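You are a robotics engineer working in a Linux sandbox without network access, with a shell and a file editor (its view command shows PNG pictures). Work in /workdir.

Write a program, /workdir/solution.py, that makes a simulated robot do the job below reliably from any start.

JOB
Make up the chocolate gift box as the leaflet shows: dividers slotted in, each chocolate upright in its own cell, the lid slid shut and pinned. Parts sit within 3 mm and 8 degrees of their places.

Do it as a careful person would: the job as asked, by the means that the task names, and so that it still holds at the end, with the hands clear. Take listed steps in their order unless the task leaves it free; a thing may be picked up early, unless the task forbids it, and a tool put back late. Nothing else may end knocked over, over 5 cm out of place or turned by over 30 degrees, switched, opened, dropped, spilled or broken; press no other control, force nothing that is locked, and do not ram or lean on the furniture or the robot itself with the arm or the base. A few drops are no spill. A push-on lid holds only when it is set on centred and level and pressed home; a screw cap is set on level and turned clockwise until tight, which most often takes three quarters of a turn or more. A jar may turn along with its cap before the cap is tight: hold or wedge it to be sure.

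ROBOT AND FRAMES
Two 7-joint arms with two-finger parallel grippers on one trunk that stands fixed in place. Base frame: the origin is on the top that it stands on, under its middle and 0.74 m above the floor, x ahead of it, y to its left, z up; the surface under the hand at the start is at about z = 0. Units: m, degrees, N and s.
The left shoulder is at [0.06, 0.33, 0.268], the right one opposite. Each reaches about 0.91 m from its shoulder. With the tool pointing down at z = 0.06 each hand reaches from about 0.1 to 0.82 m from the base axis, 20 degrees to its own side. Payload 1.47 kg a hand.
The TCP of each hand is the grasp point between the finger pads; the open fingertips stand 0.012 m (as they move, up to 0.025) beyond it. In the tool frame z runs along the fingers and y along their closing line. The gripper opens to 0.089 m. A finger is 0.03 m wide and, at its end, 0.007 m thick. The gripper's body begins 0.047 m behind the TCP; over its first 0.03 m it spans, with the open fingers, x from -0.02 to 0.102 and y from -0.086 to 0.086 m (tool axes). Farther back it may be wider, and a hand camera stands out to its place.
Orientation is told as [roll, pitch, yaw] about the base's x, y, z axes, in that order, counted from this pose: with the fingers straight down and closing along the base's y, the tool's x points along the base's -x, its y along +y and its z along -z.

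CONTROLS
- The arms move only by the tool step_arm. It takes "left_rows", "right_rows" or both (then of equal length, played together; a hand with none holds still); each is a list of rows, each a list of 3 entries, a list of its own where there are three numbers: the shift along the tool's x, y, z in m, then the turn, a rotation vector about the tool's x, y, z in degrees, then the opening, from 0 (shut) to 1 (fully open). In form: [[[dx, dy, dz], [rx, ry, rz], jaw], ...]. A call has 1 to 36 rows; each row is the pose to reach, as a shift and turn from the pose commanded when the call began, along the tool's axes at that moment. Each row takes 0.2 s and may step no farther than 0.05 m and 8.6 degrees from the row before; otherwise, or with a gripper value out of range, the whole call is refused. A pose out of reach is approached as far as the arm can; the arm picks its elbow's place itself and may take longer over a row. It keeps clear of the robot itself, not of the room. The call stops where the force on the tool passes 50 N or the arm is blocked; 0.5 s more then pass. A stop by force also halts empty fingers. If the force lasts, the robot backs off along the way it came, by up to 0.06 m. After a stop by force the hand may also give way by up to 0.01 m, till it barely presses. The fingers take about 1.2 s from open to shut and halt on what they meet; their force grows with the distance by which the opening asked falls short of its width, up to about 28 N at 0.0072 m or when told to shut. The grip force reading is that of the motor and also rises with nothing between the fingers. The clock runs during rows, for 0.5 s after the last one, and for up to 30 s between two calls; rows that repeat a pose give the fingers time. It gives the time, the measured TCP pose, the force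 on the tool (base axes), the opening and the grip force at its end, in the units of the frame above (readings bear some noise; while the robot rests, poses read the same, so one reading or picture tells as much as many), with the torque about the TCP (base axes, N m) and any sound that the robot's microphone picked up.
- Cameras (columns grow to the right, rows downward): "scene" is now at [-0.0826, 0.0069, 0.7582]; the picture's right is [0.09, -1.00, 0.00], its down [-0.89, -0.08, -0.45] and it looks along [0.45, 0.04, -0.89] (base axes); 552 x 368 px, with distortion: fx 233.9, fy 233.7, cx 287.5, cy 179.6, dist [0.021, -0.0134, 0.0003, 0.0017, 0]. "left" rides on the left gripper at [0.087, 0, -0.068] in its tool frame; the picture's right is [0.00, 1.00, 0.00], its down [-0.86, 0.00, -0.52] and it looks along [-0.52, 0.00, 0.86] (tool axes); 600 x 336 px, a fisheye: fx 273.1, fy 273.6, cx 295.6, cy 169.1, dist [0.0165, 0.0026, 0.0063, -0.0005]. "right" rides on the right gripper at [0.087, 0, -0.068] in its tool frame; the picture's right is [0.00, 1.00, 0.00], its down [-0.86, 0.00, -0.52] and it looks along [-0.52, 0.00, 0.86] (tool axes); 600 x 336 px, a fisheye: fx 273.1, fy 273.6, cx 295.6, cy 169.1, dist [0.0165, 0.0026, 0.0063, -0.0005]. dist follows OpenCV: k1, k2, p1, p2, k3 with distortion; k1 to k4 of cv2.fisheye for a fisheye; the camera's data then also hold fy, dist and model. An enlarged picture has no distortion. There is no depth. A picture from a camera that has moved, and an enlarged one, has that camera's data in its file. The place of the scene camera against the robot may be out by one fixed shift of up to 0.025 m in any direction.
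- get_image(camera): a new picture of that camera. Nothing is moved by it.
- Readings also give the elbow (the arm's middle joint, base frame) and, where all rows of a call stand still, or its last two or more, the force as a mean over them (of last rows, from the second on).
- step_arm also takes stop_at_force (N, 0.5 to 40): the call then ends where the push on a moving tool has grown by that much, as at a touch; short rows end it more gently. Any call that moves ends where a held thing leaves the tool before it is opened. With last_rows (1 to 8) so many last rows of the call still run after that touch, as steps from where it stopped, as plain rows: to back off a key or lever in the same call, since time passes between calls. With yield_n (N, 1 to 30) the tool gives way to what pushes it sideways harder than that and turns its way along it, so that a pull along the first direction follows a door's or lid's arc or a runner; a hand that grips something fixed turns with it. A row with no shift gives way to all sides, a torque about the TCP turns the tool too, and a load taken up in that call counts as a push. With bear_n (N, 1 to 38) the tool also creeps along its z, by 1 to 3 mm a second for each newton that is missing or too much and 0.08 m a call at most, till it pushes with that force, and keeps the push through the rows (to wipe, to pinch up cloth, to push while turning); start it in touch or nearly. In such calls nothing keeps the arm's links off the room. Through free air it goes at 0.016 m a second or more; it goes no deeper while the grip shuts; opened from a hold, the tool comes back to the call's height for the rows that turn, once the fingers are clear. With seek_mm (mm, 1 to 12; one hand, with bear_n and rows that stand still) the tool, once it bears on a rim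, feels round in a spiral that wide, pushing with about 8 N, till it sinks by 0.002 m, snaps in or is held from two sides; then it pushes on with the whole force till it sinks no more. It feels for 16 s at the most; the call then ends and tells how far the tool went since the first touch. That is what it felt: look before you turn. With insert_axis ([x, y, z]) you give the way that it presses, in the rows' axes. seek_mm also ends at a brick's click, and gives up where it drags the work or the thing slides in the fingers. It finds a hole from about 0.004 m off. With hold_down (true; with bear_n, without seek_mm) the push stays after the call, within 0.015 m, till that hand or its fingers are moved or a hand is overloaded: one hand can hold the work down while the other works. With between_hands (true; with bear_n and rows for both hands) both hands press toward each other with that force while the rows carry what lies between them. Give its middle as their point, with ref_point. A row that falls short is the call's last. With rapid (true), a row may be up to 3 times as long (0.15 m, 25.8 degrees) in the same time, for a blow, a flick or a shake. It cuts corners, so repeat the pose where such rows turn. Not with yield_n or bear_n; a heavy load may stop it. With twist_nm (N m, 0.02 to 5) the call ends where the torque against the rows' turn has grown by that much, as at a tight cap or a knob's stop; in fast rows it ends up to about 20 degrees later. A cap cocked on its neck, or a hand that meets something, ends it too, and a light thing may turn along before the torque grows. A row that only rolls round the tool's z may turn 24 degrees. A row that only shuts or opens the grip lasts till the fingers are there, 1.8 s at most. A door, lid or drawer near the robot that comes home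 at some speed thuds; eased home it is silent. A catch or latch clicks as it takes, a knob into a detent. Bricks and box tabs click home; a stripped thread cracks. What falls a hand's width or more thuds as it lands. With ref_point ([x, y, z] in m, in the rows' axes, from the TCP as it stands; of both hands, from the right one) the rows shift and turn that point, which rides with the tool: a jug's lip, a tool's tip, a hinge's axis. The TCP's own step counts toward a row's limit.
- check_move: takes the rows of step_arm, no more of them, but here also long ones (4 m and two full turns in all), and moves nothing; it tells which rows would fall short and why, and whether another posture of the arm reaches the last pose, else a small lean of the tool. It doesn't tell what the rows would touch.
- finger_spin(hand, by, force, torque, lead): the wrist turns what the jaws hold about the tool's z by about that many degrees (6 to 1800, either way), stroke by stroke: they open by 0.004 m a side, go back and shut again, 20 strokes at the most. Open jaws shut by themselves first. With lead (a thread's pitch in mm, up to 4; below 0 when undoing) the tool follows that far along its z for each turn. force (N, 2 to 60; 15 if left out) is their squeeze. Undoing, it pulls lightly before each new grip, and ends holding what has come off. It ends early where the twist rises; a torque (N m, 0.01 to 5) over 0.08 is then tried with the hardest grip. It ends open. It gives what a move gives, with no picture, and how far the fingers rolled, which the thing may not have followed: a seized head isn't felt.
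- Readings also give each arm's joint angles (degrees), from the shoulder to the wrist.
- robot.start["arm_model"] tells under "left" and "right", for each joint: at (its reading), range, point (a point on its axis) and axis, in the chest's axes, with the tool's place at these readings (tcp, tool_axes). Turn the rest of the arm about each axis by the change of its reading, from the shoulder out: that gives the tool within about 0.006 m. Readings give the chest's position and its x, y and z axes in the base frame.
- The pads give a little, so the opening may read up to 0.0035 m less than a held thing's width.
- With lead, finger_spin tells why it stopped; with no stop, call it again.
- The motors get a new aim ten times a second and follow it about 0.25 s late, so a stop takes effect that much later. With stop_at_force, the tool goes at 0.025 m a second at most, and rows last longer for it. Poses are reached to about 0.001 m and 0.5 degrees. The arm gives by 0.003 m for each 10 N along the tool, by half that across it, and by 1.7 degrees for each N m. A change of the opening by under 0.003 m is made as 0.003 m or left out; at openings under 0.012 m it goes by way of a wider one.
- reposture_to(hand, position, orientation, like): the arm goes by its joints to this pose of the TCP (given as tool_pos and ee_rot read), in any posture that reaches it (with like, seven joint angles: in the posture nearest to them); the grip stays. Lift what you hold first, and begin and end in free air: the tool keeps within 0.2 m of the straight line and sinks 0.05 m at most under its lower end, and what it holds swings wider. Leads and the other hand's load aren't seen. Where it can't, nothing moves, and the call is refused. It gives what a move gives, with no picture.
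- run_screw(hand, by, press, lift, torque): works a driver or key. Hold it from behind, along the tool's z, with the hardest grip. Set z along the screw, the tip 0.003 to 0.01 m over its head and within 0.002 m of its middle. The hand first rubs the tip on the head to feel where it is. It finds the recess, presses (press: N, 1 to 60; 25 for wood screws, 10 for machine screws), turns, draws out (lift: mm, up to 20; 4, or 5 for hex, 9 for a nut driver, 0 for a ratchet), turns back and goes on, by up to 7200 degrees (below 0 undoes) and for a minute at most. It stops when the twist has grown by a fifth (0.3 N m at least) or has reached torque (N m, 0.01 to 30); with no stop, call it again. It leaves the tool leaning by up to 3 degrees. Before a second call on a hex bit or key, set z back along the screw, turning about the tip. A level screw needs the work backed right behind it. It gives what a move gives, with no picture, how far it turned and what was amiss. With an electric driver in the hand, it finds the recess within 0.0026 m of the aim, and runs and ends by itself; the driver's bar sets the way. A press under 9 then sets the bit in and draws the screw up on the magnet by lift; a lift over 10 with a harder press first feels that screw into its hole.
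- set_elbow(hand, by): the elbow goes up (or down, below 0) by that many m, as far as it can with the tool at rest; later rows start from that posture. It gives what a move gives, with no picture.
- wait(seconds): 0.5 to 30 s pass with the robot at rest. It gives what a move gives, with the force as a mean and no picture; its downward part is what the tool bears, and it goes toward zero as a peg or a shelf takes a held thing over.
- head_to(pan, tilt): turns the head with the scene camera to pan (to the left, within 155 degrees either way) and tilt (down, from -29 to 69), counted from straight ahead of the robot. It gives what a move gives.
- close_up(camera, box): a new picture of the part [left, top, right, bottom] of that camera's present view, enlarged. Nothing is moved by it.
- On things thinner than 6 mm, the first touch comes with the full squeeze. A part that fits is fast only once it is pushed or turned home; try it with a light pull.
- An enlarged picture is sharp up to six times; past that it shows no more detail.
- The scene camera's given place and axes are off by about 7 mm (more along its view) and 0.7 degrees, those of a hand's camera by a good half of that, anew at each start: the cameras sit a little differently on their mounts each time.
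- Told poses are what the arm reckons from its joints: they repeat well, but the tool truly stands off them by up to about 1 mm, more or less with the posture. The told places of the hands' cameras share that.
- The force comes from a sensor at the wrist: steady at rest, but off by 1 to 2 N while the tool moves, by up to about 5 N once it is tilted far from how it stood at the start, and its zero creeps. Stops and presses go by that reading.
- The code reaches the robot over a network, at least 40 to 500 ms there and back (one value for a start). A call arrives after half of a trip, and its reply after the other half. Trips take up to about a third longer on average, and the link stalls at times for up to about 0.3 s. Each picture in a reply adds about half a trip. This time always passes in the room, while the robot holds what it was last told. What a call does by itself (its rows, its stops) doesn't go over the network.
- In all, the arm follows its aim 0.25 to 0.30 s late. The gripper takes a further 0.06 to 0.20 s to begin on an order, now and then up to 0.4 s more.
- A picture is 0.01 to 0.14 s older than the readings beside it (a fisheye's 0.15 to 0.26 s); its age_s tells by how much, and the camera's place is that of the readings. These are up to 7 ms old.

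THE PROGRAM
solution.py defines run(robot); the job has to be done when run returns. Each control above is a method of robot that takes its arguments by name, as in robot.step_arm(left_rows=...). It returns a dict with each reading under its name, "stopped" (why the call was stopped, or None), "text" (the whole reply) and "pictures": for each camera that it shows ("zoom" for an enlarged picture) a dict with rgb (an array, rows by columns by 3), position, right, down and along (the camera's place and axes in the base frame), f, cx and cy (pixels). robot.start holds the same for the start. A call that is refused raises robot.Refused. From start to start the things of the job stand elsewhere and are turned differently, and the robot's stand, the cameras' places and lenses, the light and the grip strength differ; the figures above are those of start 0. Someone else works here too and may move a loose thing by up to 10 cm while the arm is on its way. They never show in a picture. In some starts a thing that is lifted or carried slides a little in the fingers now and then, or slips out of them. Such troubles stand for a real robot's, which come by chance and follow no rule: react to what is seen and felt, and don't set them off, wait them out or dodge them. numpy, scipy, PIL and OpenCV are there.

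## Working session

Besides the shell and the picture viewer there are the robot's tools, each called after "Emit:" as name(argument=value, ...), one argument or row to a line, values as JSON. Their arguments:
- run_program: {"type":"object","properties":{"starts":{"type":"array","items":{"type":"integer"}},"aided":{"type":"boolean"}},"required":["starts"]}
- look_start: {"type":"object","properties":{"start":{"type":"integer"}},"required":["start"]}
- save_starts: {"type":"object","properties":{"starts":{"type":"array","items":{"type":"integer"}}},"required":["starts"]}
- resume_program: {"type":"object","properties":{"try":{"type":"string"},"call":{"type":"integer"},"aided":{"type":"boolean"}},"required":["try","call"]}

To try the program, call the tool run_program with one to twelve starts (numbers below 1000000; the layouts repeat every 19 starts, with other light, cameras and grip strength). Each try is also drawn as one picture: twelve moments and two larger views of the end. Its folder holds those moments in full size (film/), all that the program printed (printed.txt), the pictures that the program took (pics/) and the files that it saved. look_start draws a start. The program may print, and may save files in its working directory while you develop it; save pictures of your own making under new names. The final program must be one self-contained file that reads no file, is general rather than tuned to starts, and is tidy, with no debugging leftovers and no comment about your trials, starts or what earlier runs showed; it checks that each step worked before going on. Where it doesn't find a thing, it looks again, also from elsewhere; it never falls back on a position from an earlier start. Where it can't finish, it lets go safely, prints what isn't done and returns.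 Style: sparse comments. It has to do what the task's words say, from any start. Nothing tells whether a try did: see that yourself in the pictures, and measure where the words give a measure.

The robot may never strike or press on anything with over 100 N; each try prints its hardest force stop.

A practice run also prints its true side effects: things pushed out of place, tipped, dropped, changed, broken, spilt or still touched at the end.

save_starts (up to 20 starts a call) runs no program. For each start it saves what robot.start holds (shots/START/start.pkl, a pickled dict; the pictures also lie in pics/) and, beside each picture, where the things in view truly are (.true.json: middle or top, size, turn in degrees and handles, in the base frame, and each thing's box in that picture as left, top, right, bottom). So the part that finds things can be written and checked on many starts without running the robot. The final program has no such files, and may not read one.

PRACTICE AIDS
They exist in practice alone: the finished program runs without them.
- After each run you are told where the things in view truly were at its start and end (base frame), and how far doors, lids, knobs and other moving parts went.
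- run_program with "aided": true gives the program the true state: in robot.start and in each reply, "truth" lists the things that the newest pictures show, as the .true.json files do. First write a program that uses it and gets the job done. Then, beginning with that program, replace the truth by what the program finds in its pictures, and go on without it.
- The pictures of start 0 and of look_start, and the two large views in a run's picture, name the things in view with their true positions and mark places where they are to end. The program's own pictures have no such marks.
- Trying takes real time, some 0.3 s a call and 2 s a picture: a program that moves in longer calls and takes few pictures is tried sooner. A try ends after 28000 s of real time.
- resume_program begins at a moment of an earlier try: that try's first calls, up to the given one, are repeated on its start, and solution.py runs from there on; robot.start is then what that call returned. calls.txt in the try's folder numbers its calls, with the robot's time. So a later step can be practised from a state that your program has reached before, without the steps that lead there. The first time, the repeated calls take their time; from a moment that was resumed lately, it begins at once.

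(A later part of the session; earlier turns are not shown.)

```bash
cd /workdir && cat src/40_plan.py src/50_find.py
```

```text
# ---------------------------------------------------------------- moving about

ALL_ROUND = unit([v for v in itertools.product((-1, 0, 1), (-1, 0, 1), (-1, 0)) if any(v)])
TUCKED = np.array([0, -35, 0, 132, 0, 83, 0.0])


class Room:
    """What is known to stand where, as a map of heights with a cell for each mm."""

    CORNER, CELLS = np.array([-0.6, -1.3]), (1700, 2600)

    def __init__(self, hands):
        bases = [pose(hand.chain.shoulder * (1, 1, 0)) for hand in hands]
        self.fixtures = [Thing(MAST, pose()), Thing(MAST_FOOT, pose(-0.01 * X))]
        self.fixtures += [Thing(kind, base) for base in bases for kind in (ARM_BASE, ARM_FOOT)]
        self.zones = [Thing(KEEP_OUT, base) for base in bases]
        self.things = []
        self.low, self.high = np.array([-0.06, -1.0]), np.array([0.95, 1.0])
        self.maps = {}

    def all(self, *kinds):
        return [thing for thing in self.things if thing.kind in kinds]

    def forget(self, things):
        gone = list(things)
        self.things = [thing for thing in self.things if thing not in gone]

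    def cells(self, points):
        return np.clip(np.round((points[..., :2] - self.CORNER) / MM), 0, np.subtract(self.CELLS, 1)).astype(np.int32)

    def heights(self, margin, without):
        things = [thing for thing in self.zones + self.fixtures + self.things if thing not in without]
        key = margin, self.low.tobytes(), self.high.tobytes(), *(thing.T.tobytes() for thing in things)
        if key not in self.maps:
            # Walls to the right of the table and behind it; what has not been seen may be tall.
            heights = np.full(self.CELLS, 0 if self.things else 270, np.int16)
            (_, right), (far, left) = self.cells(self.low + margin + 15 * MM), self.cells(self.high - margin - 15 * MM)
            heights[:, left + 50:] = 270
            heights[:, :right] = heights[far:] = 2000
            hulls = [apply(thing.T, hull) for thing in things for hull in thing.shape.hulls]
            for hull in sorted(hulls, key=lambda hull: hull[:, 2].max()):
                outline, top = cv2.convexHull(self.cells(hull)[:, ::-1].copy()), round(hull[:, 2].max() / MM)
                cv2.polylines(cv2.fillConvexPoly(heights, outline, top), [outline], True, top, max(1, round(2 * margin / MM)))
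            self.maps = dict([*self.maps.items()][-7:] + [(key, heights)])
        return self.maps[key]

    def headroom(self, points, margin=0.0, without=()):
        """How far each point is above whatever stands within margin of it."""
        cells = self.cells(points)
        return points[..., 2] - self.heights(margin, without)[cells[..., 0], cells[..., 1]] * MM


def carried(poses, points):
    """The points of the tool's frame at each of the tool poses."""
    return points @ poses[:, :3, :3].transpose(0, 2, 1) + poses[:, None, :3, 3]


def raised(poses, by):
    """Tool poses moved upward in the plane between the fingers."""
    poses = np.array(poses)
    across = poses[..., :3, 1]
    poses[..., :3, 3] += by * unit(Z - across[..., 2:] * across)
    return poses


class Mover:
    """Moves one arm at a time, clear of the room and of the other arm."""

    def __init__(self, robot):
        self.robot = robot
        self.hands = self.right, self.left = Hand(robot, "right"), Hand(robot, "left")
        self.room = Room(self.hands)

    def other(self, hand):
        return self.left if hand is self.right else self.right

    def hands_for(self, point):
        """Both hands, first the one that works more easily at this point."""
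        def effort(hand):
            past_mast = norm(np.linspace(hand.chain.shoulder, point)[:, :2]).min() < min(0.13, norm(point[:2]) - 0.01)
            return abs(norm((point - hand.chain.shoulder)[:2]) - 0.35) + 0.15 * past_mast

        return sorted(self.hands, key=effort)

    def hand_clear(self, poses, gap, margin=12 * MM, above=12 * MM, without=()):
        fingers, body = hand_points(round(gap, 3))
        clear = self.room.headroom(carried(poses, fingers), margin, without).min(1) > above
        clear[clear] = self.room.headroom(carried(poses[clear], body), max(margin, 6 * MM), without).min(1) > max(above, 5 * MM)
        return clear

    def arm_clear(self, hand, q, other_q, margin=15 * MM):
        T, balls = hand.chain.balls(q)
        skin = balls[:, LOWER_ARM, None] + (BALL_RADII[LOWER_ARM, None, None] + margin) * ALL_ROUND
        clear = self.room.headroom(skin).min((1, 2)) > 0
        others = self.other(hand).chain.balls(other_q)[1]
        for a, b, theirs in ((WHOLE_ARM, WHOLE_ARM, others), (WRIST_AND_HAND, UPPER_ARM, balls), (CAMERA, FOREARM, balls)):
            gaps = norm(balls[:, a, None] - theirs[:, None, b]) - BALL_RADII[a, None] - BALL_RADII[b]
            clear &= gaps.min((1, 2)) > margin + 20 * MM * (theirs is others)
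        return clear

    def postures(self, hand, poses, other_q=None):
        """For each tool pose a posture with the arm clear, or NaN."""
        other_q = self.parking(self.other(hand)) if other_q is None else other_q
        postures = np.full((len(poses), 7), np.nan)
        for swivel in (0, 30, -30, 60, -60):
            todo = np.flatnonzero(np.isnan(postures[:, 0]))
            if len(todo):
                q, good = hand.chain.posture(poses[todo], swivel)
                good &= (hand.chain.slack(q) > 8) & (abs(q[:, 5]) > 12) & (q[:, 3] > 52) & self.arm_clear(hand, q, other_q)
                postures[todo[good]] = q[good]
        return postures

    def parking(self, hand):
        """The folded posture that is turned farthest out of the way."""
        q = np.tile(TUCKED, (10, 1))
        q[:, 0] = np.arange(-80, 20, 10)
        balls = hand.chain.balls(q)[1][:, LOWER_ARM.start:]
        clearance = (balls[..., 1] - BALL_RADII[LOWER_ARM.start:]).min(1) - self.room.low[1]
        return q[np.minimum(clearance, 0.055).argmax()]

    def way_clear(self, hand, a, b):
        count = max(2, math.ceil(abs(b - a).max() / 2.5))
        q = a + np.linspace(0, 1, count + 1)[1:-1, None] * (b - a)
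        T = hand.chain.forward(q)[0]
        clear = self.arm_clear(hand, q, self.other(hand).q, 7 * MM)
        clear[:3] = True
        start, end = hand.chain.forward([a, b])[0][:, :3, 3]
        clear &= norm(T[:, None, :3, 3] - np.linspace(start, end)).min(1) < 0.17
        clear &= T[:, 2, 3] > min(start[2], end[2]) - 0.04
        clear &= self.hand_clear(T, hand.gap, 6 * MM, 8 * MM)
        if hand.load:
            clear &= self.room.headroom(carried(T @ hand.load.T, hand.load.shape.points), 6 * MM).min(1) > 8 * MM
        return clear.all()

    def route(self, hand, q, refused):
        """Postures by way of which the arm gets to q, or None."""
        def stages(q):
            lifted, reached = hand.chain.solve([shifted(hand.chain.tool_at(q), up * Z) for up in (0.06, 0.16)], q)
            tucked = np.r_[q[0] + q[2], TUCKED[1:6], q[6]]
            return [*lifted[reached & (hand.chain.slack(lifted) > 3)], tucked]

        back = hand.trail[-2:-4:-1] if refused else []
        out, into = stages(hand.q), stages(q)[::-1]
        stops = [stop for stop in (*back, *out, (out[-1] + into[0]) / 2, *into) if all(norm(stop - other) > 2 for other in refused)]
        stops = [hand.q, *stops, q]
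        clear = functools.cache(lambda i, j: self.way_clear(hand, stops[i], stops[j]))
        for count in range(6):
            for via in itertools.combinations(range(1, len(stops) - 1), count):
                if all(clear(i, j) for i, j in itertools.pairwise((0, *via, len(stops) - 1))):
                    return [stops[k] for k in via] + [q]
        return None

    def follow(self, hand, goal, q):
        """Takes the hand through free air to the goal; tells whether it got there."""
        refused = []
        while len(refused) < 5 and (route := self.route(hand, q, refused)):
            try:
                for stop in route:
                    hand.swing(goal if stop is q else hand.chain.tool_at(stop), stop)
                    hand.trail.append(stop)
                return norm(offset(goal, hand.T)[:3]) < 5 * MM
            except self.robot.Refused:
                if stop is q:
                    break
                refused.append(stop)
        return False

    def park(self, hand):
        q = self.parking(hand)
        if abs(hand.q - q)[[1, 3, 5]].max() > 8 or abs((hand.q - q)[[0, 2]].sum()) > 8:
            q[6] = np.clip(hand.q[6], -150, 150)
            self.follow(hand, hand.chain.tool_at(q), q)

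    def way_out(self, poses, gap, least):
        """How far the hand has to rise from each pose to be in free air; infinite if that is too far."""
        rises = np.full(len(poses), np.inf)
        for rise in least * np.array([1, 1.8, 2.6]):
            todo = np.flatnonzero(np.isinf(rises))
            rises[todo[self.hand_clear(raised(poses[todo], rise), gap, 7 * MM, 9 * MM)]] = rise
        return rises

    def reach(self, hand, poses, costs=0.0, above=0.0, gap=None):
        """Takes the hand to the cheapest and nearest of the poses, or that far above it; returns its number."""
        poses, costs, gap = np.array(poses), costs + np.zeros(len(poses)), hand.gap if gap is None else gap
        order = np.argsort(costs, kind="stable")[:np.isfinite(costs).sum()]
        other, failed = self.other(hand), []
        for batch in np.split(order, range(200, len(order), 200)):
            rises = self.way_out(poses[batch], gap, above)
            batch, rises = batch[np.isfinite(rises)], rises[np.isfinite(rises)]
            postures = self.postures(hand, poses[batch], other.q if other.load else None)
            efforts = costs[batch] + 50 * rises + (abs(postures - hand.q) * (1, 1, 1, 1, 1, 1, 0.5)).max(1) / 90 + abs(postures[:, 2]) / 60
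            for k in np.argsort(efforts)[:np.isfinite(efforts).sum()]:
                if len(failed) > 15 or any(abs(postures[k] - other).max() < 12 for other in failed):
                    continue
                goal = poses[batch[k]]
                q, reached = hand.chain.solve(raised(goal, rises[k]), postures[k])
                if reached[0] and hand.chain.slack(q[0]) > 4:
                    if not other.load:
                        self.park(other)
                    if gap != hand.gap:
                        hand.jaws(gap)
                    if self.follow(hand, raised(goal, rises[k]), q[0]) and (not above or hand.can_reach(goal)):
                        if rises[k] > above:
                            hand.move(raised(goal, above), step=0.005, stop_at_force=3)
                        return batch[k]
                    failed.append(postures[k])
        raise NoWay(f"the {hand.side} hand finds no free way")

    def look(self, hand, target, radius, distance, slants=(0,), cost=lambda eye, side: 0):
        """A picture of all within radius of the target, at one of the slants from the vertical."""
        poses, costs = [], []
        for (rank, slant), side, extra in itertools.product(enumerate(slants), range(0, 360, 15), (0, 0.05)):
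            poses.append(hand.chain.looking_at(target, distance + extra, side, slant))
            costs.append(rank + 20 * extra + cost((poses[-1] @ hand.chain.camera)[:3, 3], side))
        self.reach(hand, poses, np.array(costs), gap=FULL_OPENING)
        hand.rest()
        return hand.picture_of(target, radius)
# ---------------------------------------------------------------- finding things

ON_TABLE = (0.01, 0.01, 0.7 * MM, 0.2, 0.2, 3)
ANYHOW = (0.01, 0.01, 0.01, 0.5, 0.5, 3)


def kind_at(views, middle):
    """Which chocolate, if not the pin, the pictures show at a place."""
    ball = middle + 14 * MM * DIRECTIONS[::10]
    near = [view for view in views if view.sees(ball).mean() > 0.8] or views

    def share(colours):
        return max(view.shows(colours, ball).mean() for view in near)

    signs = {MOSS: share("green"), TOADSTOOL: 2 * share("red"), ACORN: 50 * share("gold"),
             STUMP: share("bark brown wood"), SNOWDROP: 0.15}
    kind = max(signs, key=signs.get)
    return PIN if kind is TOADSTOOL and share("red") < 0.35 else kind


def table_extent(views, room):
    mosaic = Mosaic(views, 0, room.low, room.high, 5 * MM)
    table = np.float32(coloured(mosaic.tones, "table"))
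    _, labels, stats, _ = cv2.connectedComponentsWithStats(np.uint8(cv2.blur(table, (7, 7)) > 0.5))
    large = 1 + np.flatnonzero(stats[1:, cv2.CC_STAT_AREA] > 0.15 * stats[1:, cv2.CC_STAT_AREA].max())
    return np.percentile(mosaic.points[np.isin(labels, large), :2], (0.2, 99.8), axis=0)


class Finder(Mover):
    """Finds the things with the hands' cameras."""

    def __init__(self, robot):
        super().__init__(robot)
        self.box, self.views, self.surveys = None, [], 0

    def overview(self, hand, x, y):
        poses = []
        for dx, turn in itertools.product((0, 0.04, -0.04, 0.08), (0, 20, -20, 180)):
            poses.append(hand.chain.looking_at((x + dx, y, 0), 0.46, turn - 90 * hand.chain.sense, 0))
        self.reach(hand, poses, 2.0 * np.arange(len(poses)), gap=FULL_OPENING)
        hand.rest()
        return hand.picture(np.array([0, -0.13, 1]), 37)

    def find_table(self):
        """Finds the table's edges and colour, each arm keeping to its own side."""
        views = []
        for hand in self.hands:
            hand.move(shifted(hand.aim, max(0.0, 0.34 - hand.aim[2, 3]) * Z))
        for hand in self.hands:
            goal = pose(hand.chain.shoulder + (0.34, 0, 0.09), tool_axes(180, 15))
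            if not self.follow(hand, goal, hand.chain.posture(goal)[0][0]):
                raise Setback("the arms cannot get to look at the table")
            hand.rest()
            hand.table_tint = table_tint([hand.picture(Z, 35)])
            views.append(hand.picture(np.array([0, -0.2, 1]), 55))
        (_, self.room.low[1]), self.room.high = table_extent(views, self.room)

    def spot(self, views, kind, yaws=(0,), near=None, without=(), z=0.0):
        """The thing of this kind, standing at height z, that the pictures show best, and how well it matches."""
        low, high = (self.room.low, self.room.high) if near is None else (near[:2] - 0.25, near[:2] + 0.25)
        T, _ = Mosaic(views, z + kind.z, low, high, 4 * MM, without).best_match(kind.patches, yaws)
        size = norm(kind.shape.points[:, :2]).max() + 0.03
        mosaic = Mosaic(views, z + kind.z, T[:2, 3] - size, T[:2, 3] + size, size / 130, without)
        T, score = mosaic.best_match(kind.patches, heading(T[:3, 0]) + np.arange(-3, 4) if len(yaws) > 1 else yaws)
        return Thing(kind, shifted(T, z * Z)), score

    def box_in(self, view, spread=ON_TABLE, heights=(0,)):
        """The box's pose from one picture taken from above."""
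        box, score = best_of(self.spot([view], BOX, range(0, 180, 5), self.box.middle, z=z) for z in heights)
        fits = [fit_edges([view], BOX.shape, box.T @ flat_pose(0, 0, turn, z), spread)
                for turn in (0, 90, 180, 270) for z in (-spread[2] / 2, 0, spread[2] / 2)]
        T, share = max(fits, key=lambda fit: fit[1] + 0.04 * view.hand.calibrated * fit[0][:3, 0] @ self.box.T[:3, 0])
        note("box_in", round(score, 2), np.reshape([f[1] for f in fits], (4, -1)).max(1))
        if score < 0.4 or share < 0.5:
            raise Setback("the box is not where it was")
        return T

    def calibrate(self, hand):
        """Finds the errors of the hand's camera mount and joints, from pictures of the box from all sides."""
        doubt = np.r_[[4 * MM] * 3, [0.3] * 3, [0.15] * 7, 0.02, 0.02, 5]
        noise = np.array([0.15 * MM, 0.15 * MM, 0.25 * MM, 0.06, 0.06, 0.04])
        sightings = []

        def adopt(x):
            mount, hand.offsets, box = np.split(x * doubt, (6, 13))
            hand.mount = nudged(np.eye(4), mount)
            return flat_pose(*self.box.T[:2, 3] + box[:2], heading(self.box.T[:3, 0]) + box[2])

        def misses(x):
            box = adopt(x)
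            return np.concatenate([x, *(offset(box, view.locate() @ seen) / noise for view, seen in sightings)])

        for radius, distance, slants in ((0.135, 0.3, (0, 12)), (0.11, 0.22, (38, 28))):
            sides = []
            for _ in range(3):
                view = self.look(hand, self.box.middle, radius, distance, slants,
                                 lambda _, side: sum(max(0, 110 - abs(wrap(side - other))) for other in sides) / 10)
                sides.append(heading(hand.T[:3, 0]))
                if len(sightings) < 3:
                    self.box.T = self.box_in(view, ANYHOW, np.arange(-0.024, 0.025, 0.006))
                T, _ = fit_edges([view], BOX.shape, fit_edges([view], BOX.shape, self.box.T, ANYHOW)[0], ANYHOW, 1.5 * MM)
                sightings.append((view, inv(view.T) @ T))
            fit = least_squares(misses, np.zeros(16), method="lm")
            note("cal worst %.1f" % abs(fit.fun).max())
            if abs(fit.fun).max() > 6:
                adopt(np.zeros(16))
                raise Setback(f"the {hand.side} camera's pictures of the box disagree")
            self.box.T = adopt(fit.x)
        hand.rest()
        hand.aim, hand.calibrated = hand.T, True
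        note("cal", hand.side, mm(hand.mount), hand.offsets, mm(self.box.T)[[0, 1, 5]])

    def survey(self):
        """Looks over the whole table, each time from other places."""
        room = self.room
        dx, dy = ((0, 0), (0.06, 0.06), (-0.05, -0.05))[self.surveys % 3]
        self.surveys += 1
        ys = np.linspace(room.low[1] + 0.25, room.high[1] - 0.25, 4) + dy
        x = np.clip(room.high[0] - 0.44, 0.24, 0.32) + dx
        self.views = [self.overview(hand, x, y) for hand, part in zip(self.hands, (ys[:2], ys[:1:-1])) for y in part]
        self.take_stock()

    def take_stock(self):
        """Notes what the survey's pictures show."""
        room, views, things = self.room, self.views, []
        for view in views:
            view.locate()
        searches = {BOX: range(0, 180, 5), LEAFLET: range(-60, 61, 3), RACK: range(0, 180, 5), LID: range(0, 360, 4),
                    SLAB: range(0, 90, 5), HOLDER: (0,)}
        for kind, yaws in searches.items():
            thing, score = self.spot(views, kind, yaws, without=[t for t in things if t.kind is not LID])
            note(kind.name, round(score, 2), mm(thing.T)[[0, 1, 5]])
            if score > 0.45 * sum(patch[3] for patch in kind.patches):
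                things.append(thing)
            elif kind is BOX:
                raise Setback("the box is nowhere to be seen")
        things += [Thing(RACK_FULL, t.T) for t in things if t.kind is RACK]
        gaudy = [t for t in things if t.kind in (BOX, LEAFLET)] + room.fixtures
        wooden = [t for t in things if t.kind in (RACK_FULL, HOLDER)] + [Thing(BAR, t.T) for t in things if t.kind is LID]
        shiny = [t for t in things if t.kind in (LID, SLAB)]
        low = np.array([table_extent(views, room)[0, 0], room.low[1]])
        for colours, least, without in (("green red gold", 0.2, gaudy), ("gold brown bark wood tan cream", 0.42, gaudy + wooden),
                                        ("pale cream", 0.5, gaudy + wooden + shiny)):
            mosaic = Mosaic(views, 16 * MM, low + (0.01 + 0.04 * ("pale" in colours), 0.01), room.high - 0.02, 2 * MM, without)
            for _ in range(12):
                for thing in things:
                    mosaic.erase(thing.T[:3, 3], (thing.kind in SMALL) * 20 * MM)
                T, score = mosaic.best_match([patch(colours, (-11, 11), (-11, 11), 14)])
                if score < least:
                    break
                middle = T[:3, 3] + 16 * MM * Z
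                things.append(Thing(kind_at(views, middle), pose(middle)))
                note(things[-1].kind.name, round(score, 2), mm(T)[[0, 1]])
        if self.box and self.box.T[:3, 0] @ things[0].T[:3, 0] < 0:
            things[0].T = things[0].T @ flat_pose(0, 0, 180)
        room.things, self.box = things, things[0]

    def screens(self, thing):
        return screens_of(other for other in self.room.things + self.room.fixtures if other is not thing)

    def with_either_hand(self, thing, action):
        for hand in self.hands_for(thing.middle):
            with contextlib.suppress(NoWay):
                return action(hand)
        raise NoWay(f"neither hand can get at the {thing.kind.name}")

    def look_down_on(self, thing, radius):
        return self.with_either_hand(thing, lambda hand: self.look(hand, thing.middle, radius, 0.28, (0, 10, 20, 35)))

    def find_box(self, hand):
        self.box.T = self.box_in(self.look(hand, self.box.middle, 0.135, 0.3, (0, 12)))

    def inspect(self, hand, thing, slants=(55, 45, 30, 15)):
        """Finds the pose of a chocolate or the pin from close pictures, taken from different sides."""
        middle, views, outlines = thing.T[:3, 3], [], []
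        steps = np.arange(0.02, 0.15, 0.008)[:, None]

        def cost(eye, side):
            sight = unit(eye - middle)
            hidden = self.room.headroom(middle - 0.01 * Z + steps * sight, 12 * MM, [thing]).min() < 0
            behind = np.maximum(middle + 0.029 * Z - steps[:5] * sight, (-9, -9, 0.013))
            cluttered = self.room.headroom(behind, 12 * MM, [thing]).min() < 0
            return 6 * hidden + 2 * cluttered + sum(max(0, 55 - angle_between(sight, view.eye - middle)) / 3 for view in views)

        while len(views) < 4:
            views.append(self.look(hand, middle, 0.05, 0.21, slants, cost))
            outlines.append(outline_near(views[-1], thing.kind, middle))
            if len(views) > 1:
                T, share, lead = fit_round(views, outlines, thing.kind, middle, self.screens(thing))
                note("inspect", thing.kind.name, mm(T)[:3], "tilt %.0f share %.2f lead %.2f" % (angle_between(T[:3, 2], Z), share, lead))
                if share > 0.55 and lead > 0.12 * (3.9 - len(views)):
                    thing.T = pose(T[:3, 3]) if angle_between(T[:3, 2], Z) < 7 and thing.kind is not PIN else level(T)
                    return
        raise Setback(f"the pictures of the {thing.kind.name} disagree")
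```

```bash
cd /workdir && cat src/60_handle.py src/80_run.py src/dbg0.py src/e9.py src/e15.py
```

```text
# ---------------------------------------------------------------- handling things

HOVER = 0.05
HEADINGS = np.arange(0, 360, 20)
NEARLY = (2 * MM, 2 * MM, 1.5 * MM, 0.5, 0.5, 1)
PINCHED = (MM, 0.7 * MM, MM, 0.3, 0.5, 0.5)
STANDING = (2 * MM, 2 * MM, 0.1 * MM, 0.2, 0.05, 1)


def moved_with(T, old, new):
    return new @ inv(old) @ T


class Grips:
    """Tool poses in a thing's frame that have a point of it between the fingers: aside from their middle, at a depth from their tips."""

    def __init__(self, point, width, yaws, leans=(0,), asides=(0,), depths=(0,)):
        turns = np.array([pose(point, tool_axes(yaw, lean)) for yaw in yaws for lean in leans])
        slides = np.array([pose((-aside * MM, 0, depth * MM - fingertip(width))) for aside in asides for depth in depths])
        self.poses, self.width = (turns[:, None] @ slides).reshape(-1, 4, 4), width
        self.yaw, self.lean, self.aside, self.depth = np.array(list(itertools.product(yaws, leans, asides, depths)), float).T
        self.costs, self.hand = np.zeros(len(self.poses)), None


def plain_grips(thing, yaws=range(0, 360, 10), depths=(5, 2)):
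    """Grips from above on a round thing, whichever way it lies; first the deep and narrow ones."""
    for depth, width in itertools.product(depths, 2 * thing.shape.radius + np.array([1, 5]) * MM):
        grips = Grips((0, 0, 0), width, yaws, range(-30, 46, 15), (0, -5, 5, -9, 9, -12, 12), (depth,))
        grips.poses = inv(thing.T) @ pose(thing.T[:3, 3] if thing.kind is PIN else thing.middle) @ grips.poses
        points = abs(carried(np.linalg.inv(grips.poses), thing.shape.points))
        needed = 2 * np.where(points[..., 0] < 15 * MM, points[..., 1], 0).max(1)
        grips.costs = abs(grips.lean) / 30 + abs(grips.aside) / 5 + np.minimum(abs(needed - width) / MM, 8)
        grips.costs[abs(grips.poses[:, 2, 1]) > (0.8 if thing.kind is PIN else 1)] = np.inf
        yield grips


class Handler(Finder):
    """Takes things up and puts them down."""

    def refit(self, views, thing, spread=NEARLY, screens=(), reach=3 * MM, shifts=((0, 0, 0),), least=0.45):
        fits = [fit_edges(views, thing.shape, thing.T @ pose(shift), spread, reach, screens) for shift in shifts]
        T, share = max(fits, key=lambda fit: fit[1] - 10 * norm(offset(thing.T, fit[0])[:3]))
        note("refit", thing.kind.name, mm(inv(thing.T) @ T), round(share, 2))
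        if share < least:
            raise Setback(f"the {thing.kind.name} is not where it should be")
        thing.T = T

    def crowding(self, poses, gap, without=()):
        """A cost for how near the open hand comes to other things at these poses."""
        costs = np.full(len(poses), np.inf)
        free = np.flatnonzero((poses[:, 2, 2] < -0.4) & (abs(poses[:, 2, 1]) < 0.55))
        for margin, cost in ((1.5 * MM, 4), (4 * MM, 1.5), (9 * MM, 0)):
            free = free[self.hand_clear(poses[free], gap, margin, MM, without)]
            costs[free] = cost + 6 * abs(poses[free, 2, 1])
        return costs

    def approach(self, thing, grips, play, later=()):
        """Takes an open hand above the thing; returns the hand and the grip that it is to take.

        With that grip the hand can take the thing to a pose out of each of the later sets.
        """
        poses, gap = thing.T @ grips.poses, grips.width + play
        costs = grips.costs + self.crowding(poses, gap, [thing])

        def go(hand):
            usable = np.isfinite(costs) & (grips.hand in (None, hand))
            for places in later:
                goals = (np.reshape(places, (-1, 1, 4, 4)) @ grips.poses[usable]).reshape(-1, 4, 4)
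                fine = (self.postures(hand, goals)[:, 3] < 177) & self.hand_clear(goals, gap, 8 * MM, 0, self.room.things)
                usable[usable] = fine.reshape(len(places), -1).any(0)
            return hand, self.reach(hand, poses, np.where(usable, costs, np.inf), HOVER, gap)

        hand, k = self.with_either_hand(thing, go)
        hand.rest()
        note("approach", thing.kind.name, hand.side, *[v[k % len(v)] for v in (grips.yaw, grips.lean, grips.aside, grips.depth)], "cost %.1f" % costs[k])
        return hand, grips.poses[k]

    def sight(self, hand, thing):
        """Corrects a thing's place on the table by a picture from the hand that is about to take it."""
        seen = Thing(thing.kind, thing.T)
        view = hand.picture_of(thing.middle, 0.12 if thing is self.box else 0.04)
        if view.sees(apply(thing.T, thing.shape.points), self.screens(thing)).mean() < 0.3:
            return
        self.refit([view], seen, (2 * MM, 2 * MM, 2 * MM, 1, 1, 0.01), self.screens(thing), least=0.4)
        line, change = seen.T[:3, 3] - view.eye, seen.T[:3, 3] - thing.T[:3, 3]
        thing.T = shifted(thing.T, change - line * change[2] / line[2])
        check(thing)

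    def lower(self, hand, goal, last=0.015, force=2.5):
        """Goes down to the goal, feeling its way over the last part; returns how much is left."""
        if hand.aim[2, 3] > goal[2, 3] + last + MM:
            hand.move(raised(goal, last), step=0.015)
        hand.move(goal, step=0.003, stop_at_force=force)
        return hand.T[2, 3] - goal[2, 3] if hand.stopped else 0.0

    def pinch(self, hand, thing, grip, width, squeeze):
        if self.lower(hand, thing.T @ grip, 0.03) > 1.5 * MM:
            raise Setback(f"the fingers met something beside the {thing.kind.name}")
        gap = hand.gap
        for more in (0, 4 * MM, 8 * MM):
            hand.jaws(max(0.0, width - squeeze - more), dwell=4)
            if hand.opening > hand.gap + 2 * MM:
                break
        note("grasp", thing.kind.name, round(width, 4), hand.opening, hand.squeeze, hand.force)
        if not hand.gap + 1.2 * MM < hand.opening < width + 4 * MM:
            hand.jaws(gap, dwell=3)
            raise Setback(f"the fingers missed the {thing.kind.name}")

    def grasp(self, hand, thing, grip, width, squeeze):
        self.pinch(hand, thing, grip, width, squeeze)
        hand.taken_at = hand.T
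        hand.load = Thing(thing.kind, shifted(inv(grip), offset(hand.T, thing.T @ grip)[:3] * (1, 0, 1)))
        self.room.forget([thing])
        self.lift(hand)

    def lift(self, hand):
        rise = np.nan_to_num(self.way_out(hand.aim[None], hand.opening, HOVER)[0], posinf=HOVER)
        if hand.move(raised(hand.aim, 0.01), raised(hand.aim, rise), step=0.015):
            raise Setback(f"the {hand.side} hand was stopped as it rose")

    def let_go(self, hand, by):
        hand.load = None
        hand.jaws(hand.opening + by, dwell=3)
        self.lift(hand)

    def put_back(self, hand):
        self.reach(hand, [hand.taken_at], above=HOVER)
        self.lower(hand, hand.taken_at, 0.025)
        self.let_go(hand, 10 * MM)

    def hand_over(self, giver, grip):
        """Passes a divider to the other hand, which takes it by this grip; returns that hand."""
        taker, kind = self.other(giver), giver.load.kind
        places = np.array([pose(point, rot(yaw * Z) @ rot(roll * X)) for point in grid((300, 360), (-150, 0, 150), (170, 220))
                           for yaw in range(0, 360, 20) for roll in range(0, 360, 45)])
        gives, takes = places @ inv(giver.load.T), places @ grip
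        costs = -5 * norm(places[:, :2, 3] - self.box.T[:2, 3])
        for hand, poses in ((giver, gives), (taker, takes)):
            inward = -poses[:, 1, 2] * np.sign(hand.chain.shoulder[1])
            costs += np.where((inward > 0.5) & (poses[:, 2, 2] < 0.1), -10 * inward, np.inf)
            costs[np.isfinite(costs)] += np.nan_to_num(abs(self.postures(hand, poses[np.isfinite(costs)])[:, 2]) / 30, nan=np.inf)
        self.reach(giver, gives, costs)
        goal, back = giver.T @ giver.load.T @ grip, pose(-0.13 * Z)
        self.reach(taker, [goal @ back], gap=0.025)
        try:
            if taker.move(goal, step=0.005, stop_at_force=5):
                raise Setback("the hands cannot come together")
            taker.jaws(0, dwell=4)
            note("handover", taker.opening, taker.force, giver.opening, giver.force, mm(goal))
            if taker.opening < 1.2 * MM:
                raise Setback(f"the {taker.side} hand missed the {kind.name}")
            giver.load, taker.load = None, Thing(kind, inv(grip))
            giver.jaws(0.04, dwell=3)
            giver.move(giver.aim @ back, step=0.02)
        finally:
            taker.move(goal @ back, step=0.02)
        return taker

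    def push(self, hand, start, way, yaws, force):
        """Sets the shut fingers' tips at start and pushes along the way, till the force is reached."""
        poses = Grips(start, 0, yaws).poses
        goal = poses[self.reach(hand, poses, above=HOVER, gap=0)]
        if self.lower(hand, goal, 0.03) == 0 or way[2] < 0:
            hand.move(shifted(goal, way), step=0.002, stop_at_force=force)
        hand.move(shifted(hand.aim, -3 * MM * unit(way)))
        self.lift(hand)

    def drag(self, thing, grips, place, squeeze):
        """Draws a thing over the table to a place."""
        grips.costs += self.crowding(place @ grips.poses, grips.width + 9 * MM, [thing])
        hand, grip = self.approach(thing, grips, 9 * MM, [[place]])
        self.sight(hand, thing)
        self.pinch(hand, thing, grip, grips.width, squeeze)
        hand.move(place @ grip, step=0.003, stop_at_force=8)
        note("DRAGGED", thing.kind.name, mm(thing.T), mm(place), hand.force, hand.opening)
        thing.T = hand.T @ inv(grip)
        self.let_go(hand, 9 * MM)

    def draw_out(self, thing):
        """Draws a round thing by its top to where there is more room for the fingers."""
        foot = np.r_[thing.middle[:2], apply(thing.T, thing.shape.points)[:, 2].min() + 4 * MM]

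        def tightness(way):
            points = foot + np.linspace(way / 4, way, 4)
            return sum(np.sum(self.room.headroom(points, radius, [thing]) < 0) / radius ** 2 for radius in (0.012, 0.02, 0.03, 0.045))

        for way in sorted((0.04 * toward(angle) for angle in HEADINGS), key=tightness)[:5]:
            for grips in plain_grips(thing, heading(way) + np.array([70, 90, 110, 250, 270, 290]), (-1, -4, -7)):
                with contextlib.suppress(NoWay):
                    return self.drag(thing, grips, shifted(thing.T, way), 4.5 * MM)
        raise Setback(f"there is no room for the fingers beside the {thing.kind.name}")

    def free_spots(self, hand, radius):
        """Places on the bare table with room around them, where the hand works easily."""
        room = self.room
        spots = np.array([(x, y, MM) for x in np.arange(0.14, room.high[0] - 0.05, 0.02)
                          for y in np.arange(room.low[1] + 0.1, room.high[1] - 0.1, 0.02)])
        spots = spots[room.headroom(spots, radius) > 0]
        costs = abs(norm((spots - hand.chain.shoulder)[:, :2]) - 0.36) + 0.3 * norm(spots - self.box.middle)
        costs += 0.1 * (room.headroom(spots, radius + 0.025) < 0) + 0.15 * (room.headroom(spots + 0.1 * Z, radius + 0.09) < 0)
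        picks = []
        while len(picks) < 6 and np.isfinite(costs).any():
            picks.append(spots[costs.argmin()] * (1, 1, 0))
            costs[norm(spots - picks[-1]) < 0.06] = np.inf
        if not picks:
            raise NoWay("there is no free spot on the table")
        return picks

    def awkwardness(self, spot):
        """For a thing that lies at the spot with its top to each of the headings: how hard it is to take from that side."""
        poses = np.array([pose(spot + 0.03 * Z, tool_axes(side, 48)) for side in HEADINGS])
        easy = np.any([self.postures(hand, poses)[:, 3] < 172 for hand in self.hands], 0) & self.hand_clear(poses, 0.04, above=MM)
        return ndimage.convolve1d(1.0 - easy, (0.5, 1, 2, 1, 0.5), mode="wrap")

    def set_down(self, hand, tilt_cost=lambda tilt: 0):
        """Puts a thing on a free spot, at the tilt that costs least and so that it is easy to take again."""
        load, poses, costs = hand.load, [], []
        for lean in range(-40, 66, 5):
            held = Thing(load.kind, pose(axes=tool_axes(0, lean)) @ load.T)
            foot = np.r_[held.middle[:2], apply(held.T, held.shape.points)[:, 2].min()]
            for drop in (0.3, 2, 4, 6, 9, 12):
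                poses.append(pose(drop * MM * Z - foot, tool_axes(0, lean)))
                costs.append(tilt_cost(held.tilt) + drop / 3 + abs(lean) / 40 + 100 * abs(held.T[2, 0]) * (load.kind in DIVIDERS))
        spots = self.free_spots(hand, 0.08 if load.kind in DIVIDERS else 0.045)
        places = np.array([flat_pose(*spot[:2], yaw) for spot in spots for yaw in HEADINGS])
        poses = (places.reshape(-1, 1, 4, 4) @ poses).reshape(-1, 4, 4)
        costs = np.add.outer(np.arange(len(places)) / 60, costs).ravel() + self.crowding(poses, hand.opening + 12 * MM)
        tops = (poses[:, :3, :3] @ load.T[:3, 2]).reshape(len(spots), -1, 3)
        costs += np.concatenate([(abs(top[:, 2]) < 0.6) * np.interp(heading(top), HEADINGS, self.awkwardness(spot), period=360)
                                 for spot, top in zip(spots, tops)])
        goal = poses[self.reach(hand, poses, costs, HOVER)]
        self.lower(hand, goal, 0.03, 2)
        thing = Thing(load.kind, hand.T @ load.T)
        note("set down", mm(thing.T)[:3], "tilt %.0f" % thing.tilt, "drop %.1f" % (apply(thing.T, thing.shape.points)[:, 2].min() * 1e3))
        self.let_go(hand, 12 * MM)
        self.room.things.append(thing)
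        return thing

    def take_round(self, thing, choices):
        """Takes up a chocolate or the pin, by the first of the choices of grips that allows it; returns the hand, or None."""
        for grips in choices:
            with contextlib.suppress(NoWay):
                hand, grip = self.approach(thing, grips, 9 * MM)
                self.sight(hand, thing)
                width = min(grips.width, np.ptp(thing.shape.points @ grip[:3, 1]))
                self.grasp(hand, thing, grip, width, 6 * MM)
                return hand
        return None

    def take_upright(self, thing, final_grips, other_grips, tilt_cost):
        """Takes up a round thing by one of its final grips, first setting it down anew for as long as none is possible."""
        for _ in range(6):
            self.with_either_hand(thing, lambda hand: self.inspect(hand, thing))
            if hand := self.take_round(thing, final_grips(thing)):
                return hand
            if hand := self.take_round(thing, other_grips(thing)):
                thing = self.set_down(hand, tilt_cost)
            else:
                self.draw_out(thing)
        raise Setback(f"the {thing.kind.name} cannot be taken upright")
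def run(robot):
    job = Job(robot)
    try:
        job.work()
    finally:
        job.withdraw()
    if job.lacking():
        print("The job is not done. Not in place:", ", ".join(kind.name for kind in job.lacking()))
    else:
        print("The gift box is made up.")
import time, pickle
np.set_printoptions(precision=2, suppress=True, linewidth=200)
_log = open('log.txt', 'w', buffering=1); _t0 = time.time(); SPY = None
def note(*a): _log.write('%4.0f %4.0f ' % (SPY.last['time_s'] if SPY else 0, time.time() - _t0) + ' '.join(str(x) for x in a) + '\n')
def mm(T): return offset(np.eye(4), T) * [1e3, 1e3, 1e3, 1, 1, 1]
class Spy:
    def __init__(s, robot):
        global SPY
        s.r = robot; s.start = robot.start; s.Refused = robot.Refused; s.truth = robot.start.get('truth'); s.last = robot.start; SPY = s; s.n = 0; s.seen = {}
    def __getattr__(s, n):
        def f(**k):
            try: r = getattr(s.r, n)(**k)
            except s.Refused as e:
                note('REFUSED', n, str(e)[:200], k.get('hand'), np.array(k.get('position', 0)), np.array(k.get('like', 0))); raise
            s.n += 1
            if 'time_s' in r: s.last = r
            if r.get('truth'): s.truth = r['truth']; s.seen.update({(t['name'], tuple(np.round(t['centre'], 2))): t for t in s.truth})
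            if r.get('stopped'): note('  stop', n, s.n, r['stopped'].split(';')[0][:110].replace('the force on the tool changed by as much as was asked', 'touch'))
            return r
        return f
_picture = Hand.picture; _count = itertools.count()
def picture(h, *a):
    v = _picture(h, *a); v.number = next(_count)
    rgb = np.uint8(np.clip(np.round(v.rgb), 0, 255))
    pickle.dump(dict(jpg=cv2.imencode('.png', rgb[:, :, ::-1], [cv2.IMWRITE_PNG_COMPRESSION, 1])[1], told=v.told, f=v.f, centre=v.centre, tool=h.T, opening=h.opening, side=h.side,
                     q=h.q, T=v.T, mount=h.mount, tint=h.table_tint, truth=SPY.truth, call=SPY.n, tag=' '.join(f.name for f in __import__('traceback').extract_stack()[-9:-1])), open('v%03d.pkl' % v.number, 'wb'))
    return v
Hand.picture = picture; TAG = ['']
_init = View.__init__
def init(v, hand, p): _init(v, hand, p); v.rgb = np.asarray(p['rgb'])
View.__init__ = init
def check(t):
    if not SPY.truth: return
    word = {'lid': 'lid', 'pin': 'pin', 'box': 'box'}.get(t.kind.name, t.kind.name + ('' if 'div' in t.kind.name else ' choc'))
    c = [u for u in SPY.truth if word in u['name'] and 'holder' not in u['name']]
    if c:
        u = min(c, key=lambda u: norm(np.array(u['centre']) - t.middle))
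        note('   true-est', t.kind.name, (u['centre'] - t.middle) * 1e3, 'tilt', u['tilt'], round(t.tilt), 'dyaw %.1f' % wrap(u['yaw'] - heading(t.T[:3, 0]), 90) if t.kind not in SMALL else '')
MISPLACE = lambda: 0
import os, traceback
def print(*a): note('SETBACK', *[str(x).split(': ', 1)[-1] for x in a], traceback.format_exc() if not isinstance(sys.exc_info()[1], (Setback, SPY.Refused)) else '')
import sys
def run(robot):
    key = round(robot.start['left_tool_pos'][0], 4)
    job = Job(Spy(robot)); note(os.getcwd(), robot.start['left_tool_pos'])
    try:
        if key in SUBSETS:
            STEPS[:] = [STEPS[k] for k in SUBSETS[key]]; Job.look_twice = lambda s: None
            all(job.take_step(k) for k in range(len(STEPS)))
        else: job.work()
        job.withdraw()
    except Exception: note('CRASH', traceback.format_exc())
    note('end', 'NOT DONE' if job.lacking() else 'done', len(job.done))
import os, traceback, sys
def print(*a): note('SETBACK', *[str(x).split(': ', 1)[-1] for x in a], traceback.format_exc() if not isinstance(sys.exc_info()[1], (Setback, SPY.Refused)) else '')
def run(robot):
    seed = int(robot.start['left_tool_pos'][0] * 1e4); rng = np.random.default_rng(seed)
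    job = Job(Spy(robot)); dropped = set(); current = [0]
    pin_test = round(robot.start['left_tool_pos'][0], 4) in SUBSETS
    if pin_test: STEPS[:] = STEPS[13:]; Job.look_twice = lambda s: None
    drops = [1, 1, 1] if pin_test else sorted(rng.choice(range(4, 9), 2, replace=False))
    take = Job.take_upright
    def f(s, *a):
        hand = take(s, *a)
        if current[0] not in drops: return hand
        drops.remove(current[0])
        at = pose((rng.uniform(-.062, .062), rng.uniform(-.058, .058), 0.1 if pin_test else 0.075))
        s.reach(hand, s.box.T @ turns_of(at, 20) @ inv(hand.load.T))
        hand.load = None; hand.gap += 0.012
        hand.move(shifted(hand.aim, 0.03 * unit((s.box.middle - hand.T[:3, 3]) * (1, 1, 0))), step=0.012); hand.rest(1.5)
        raise Setback('DROPPED')
    Job.take_upright = f
    try:
        for current[0] in range(max(drops) + 1):
            if not job.take_step(current[0]): break
        job.withdraw()
    except Exception: note('CRASH', traceback.format_exc())
    note('end', current, sorted(job.done))
```

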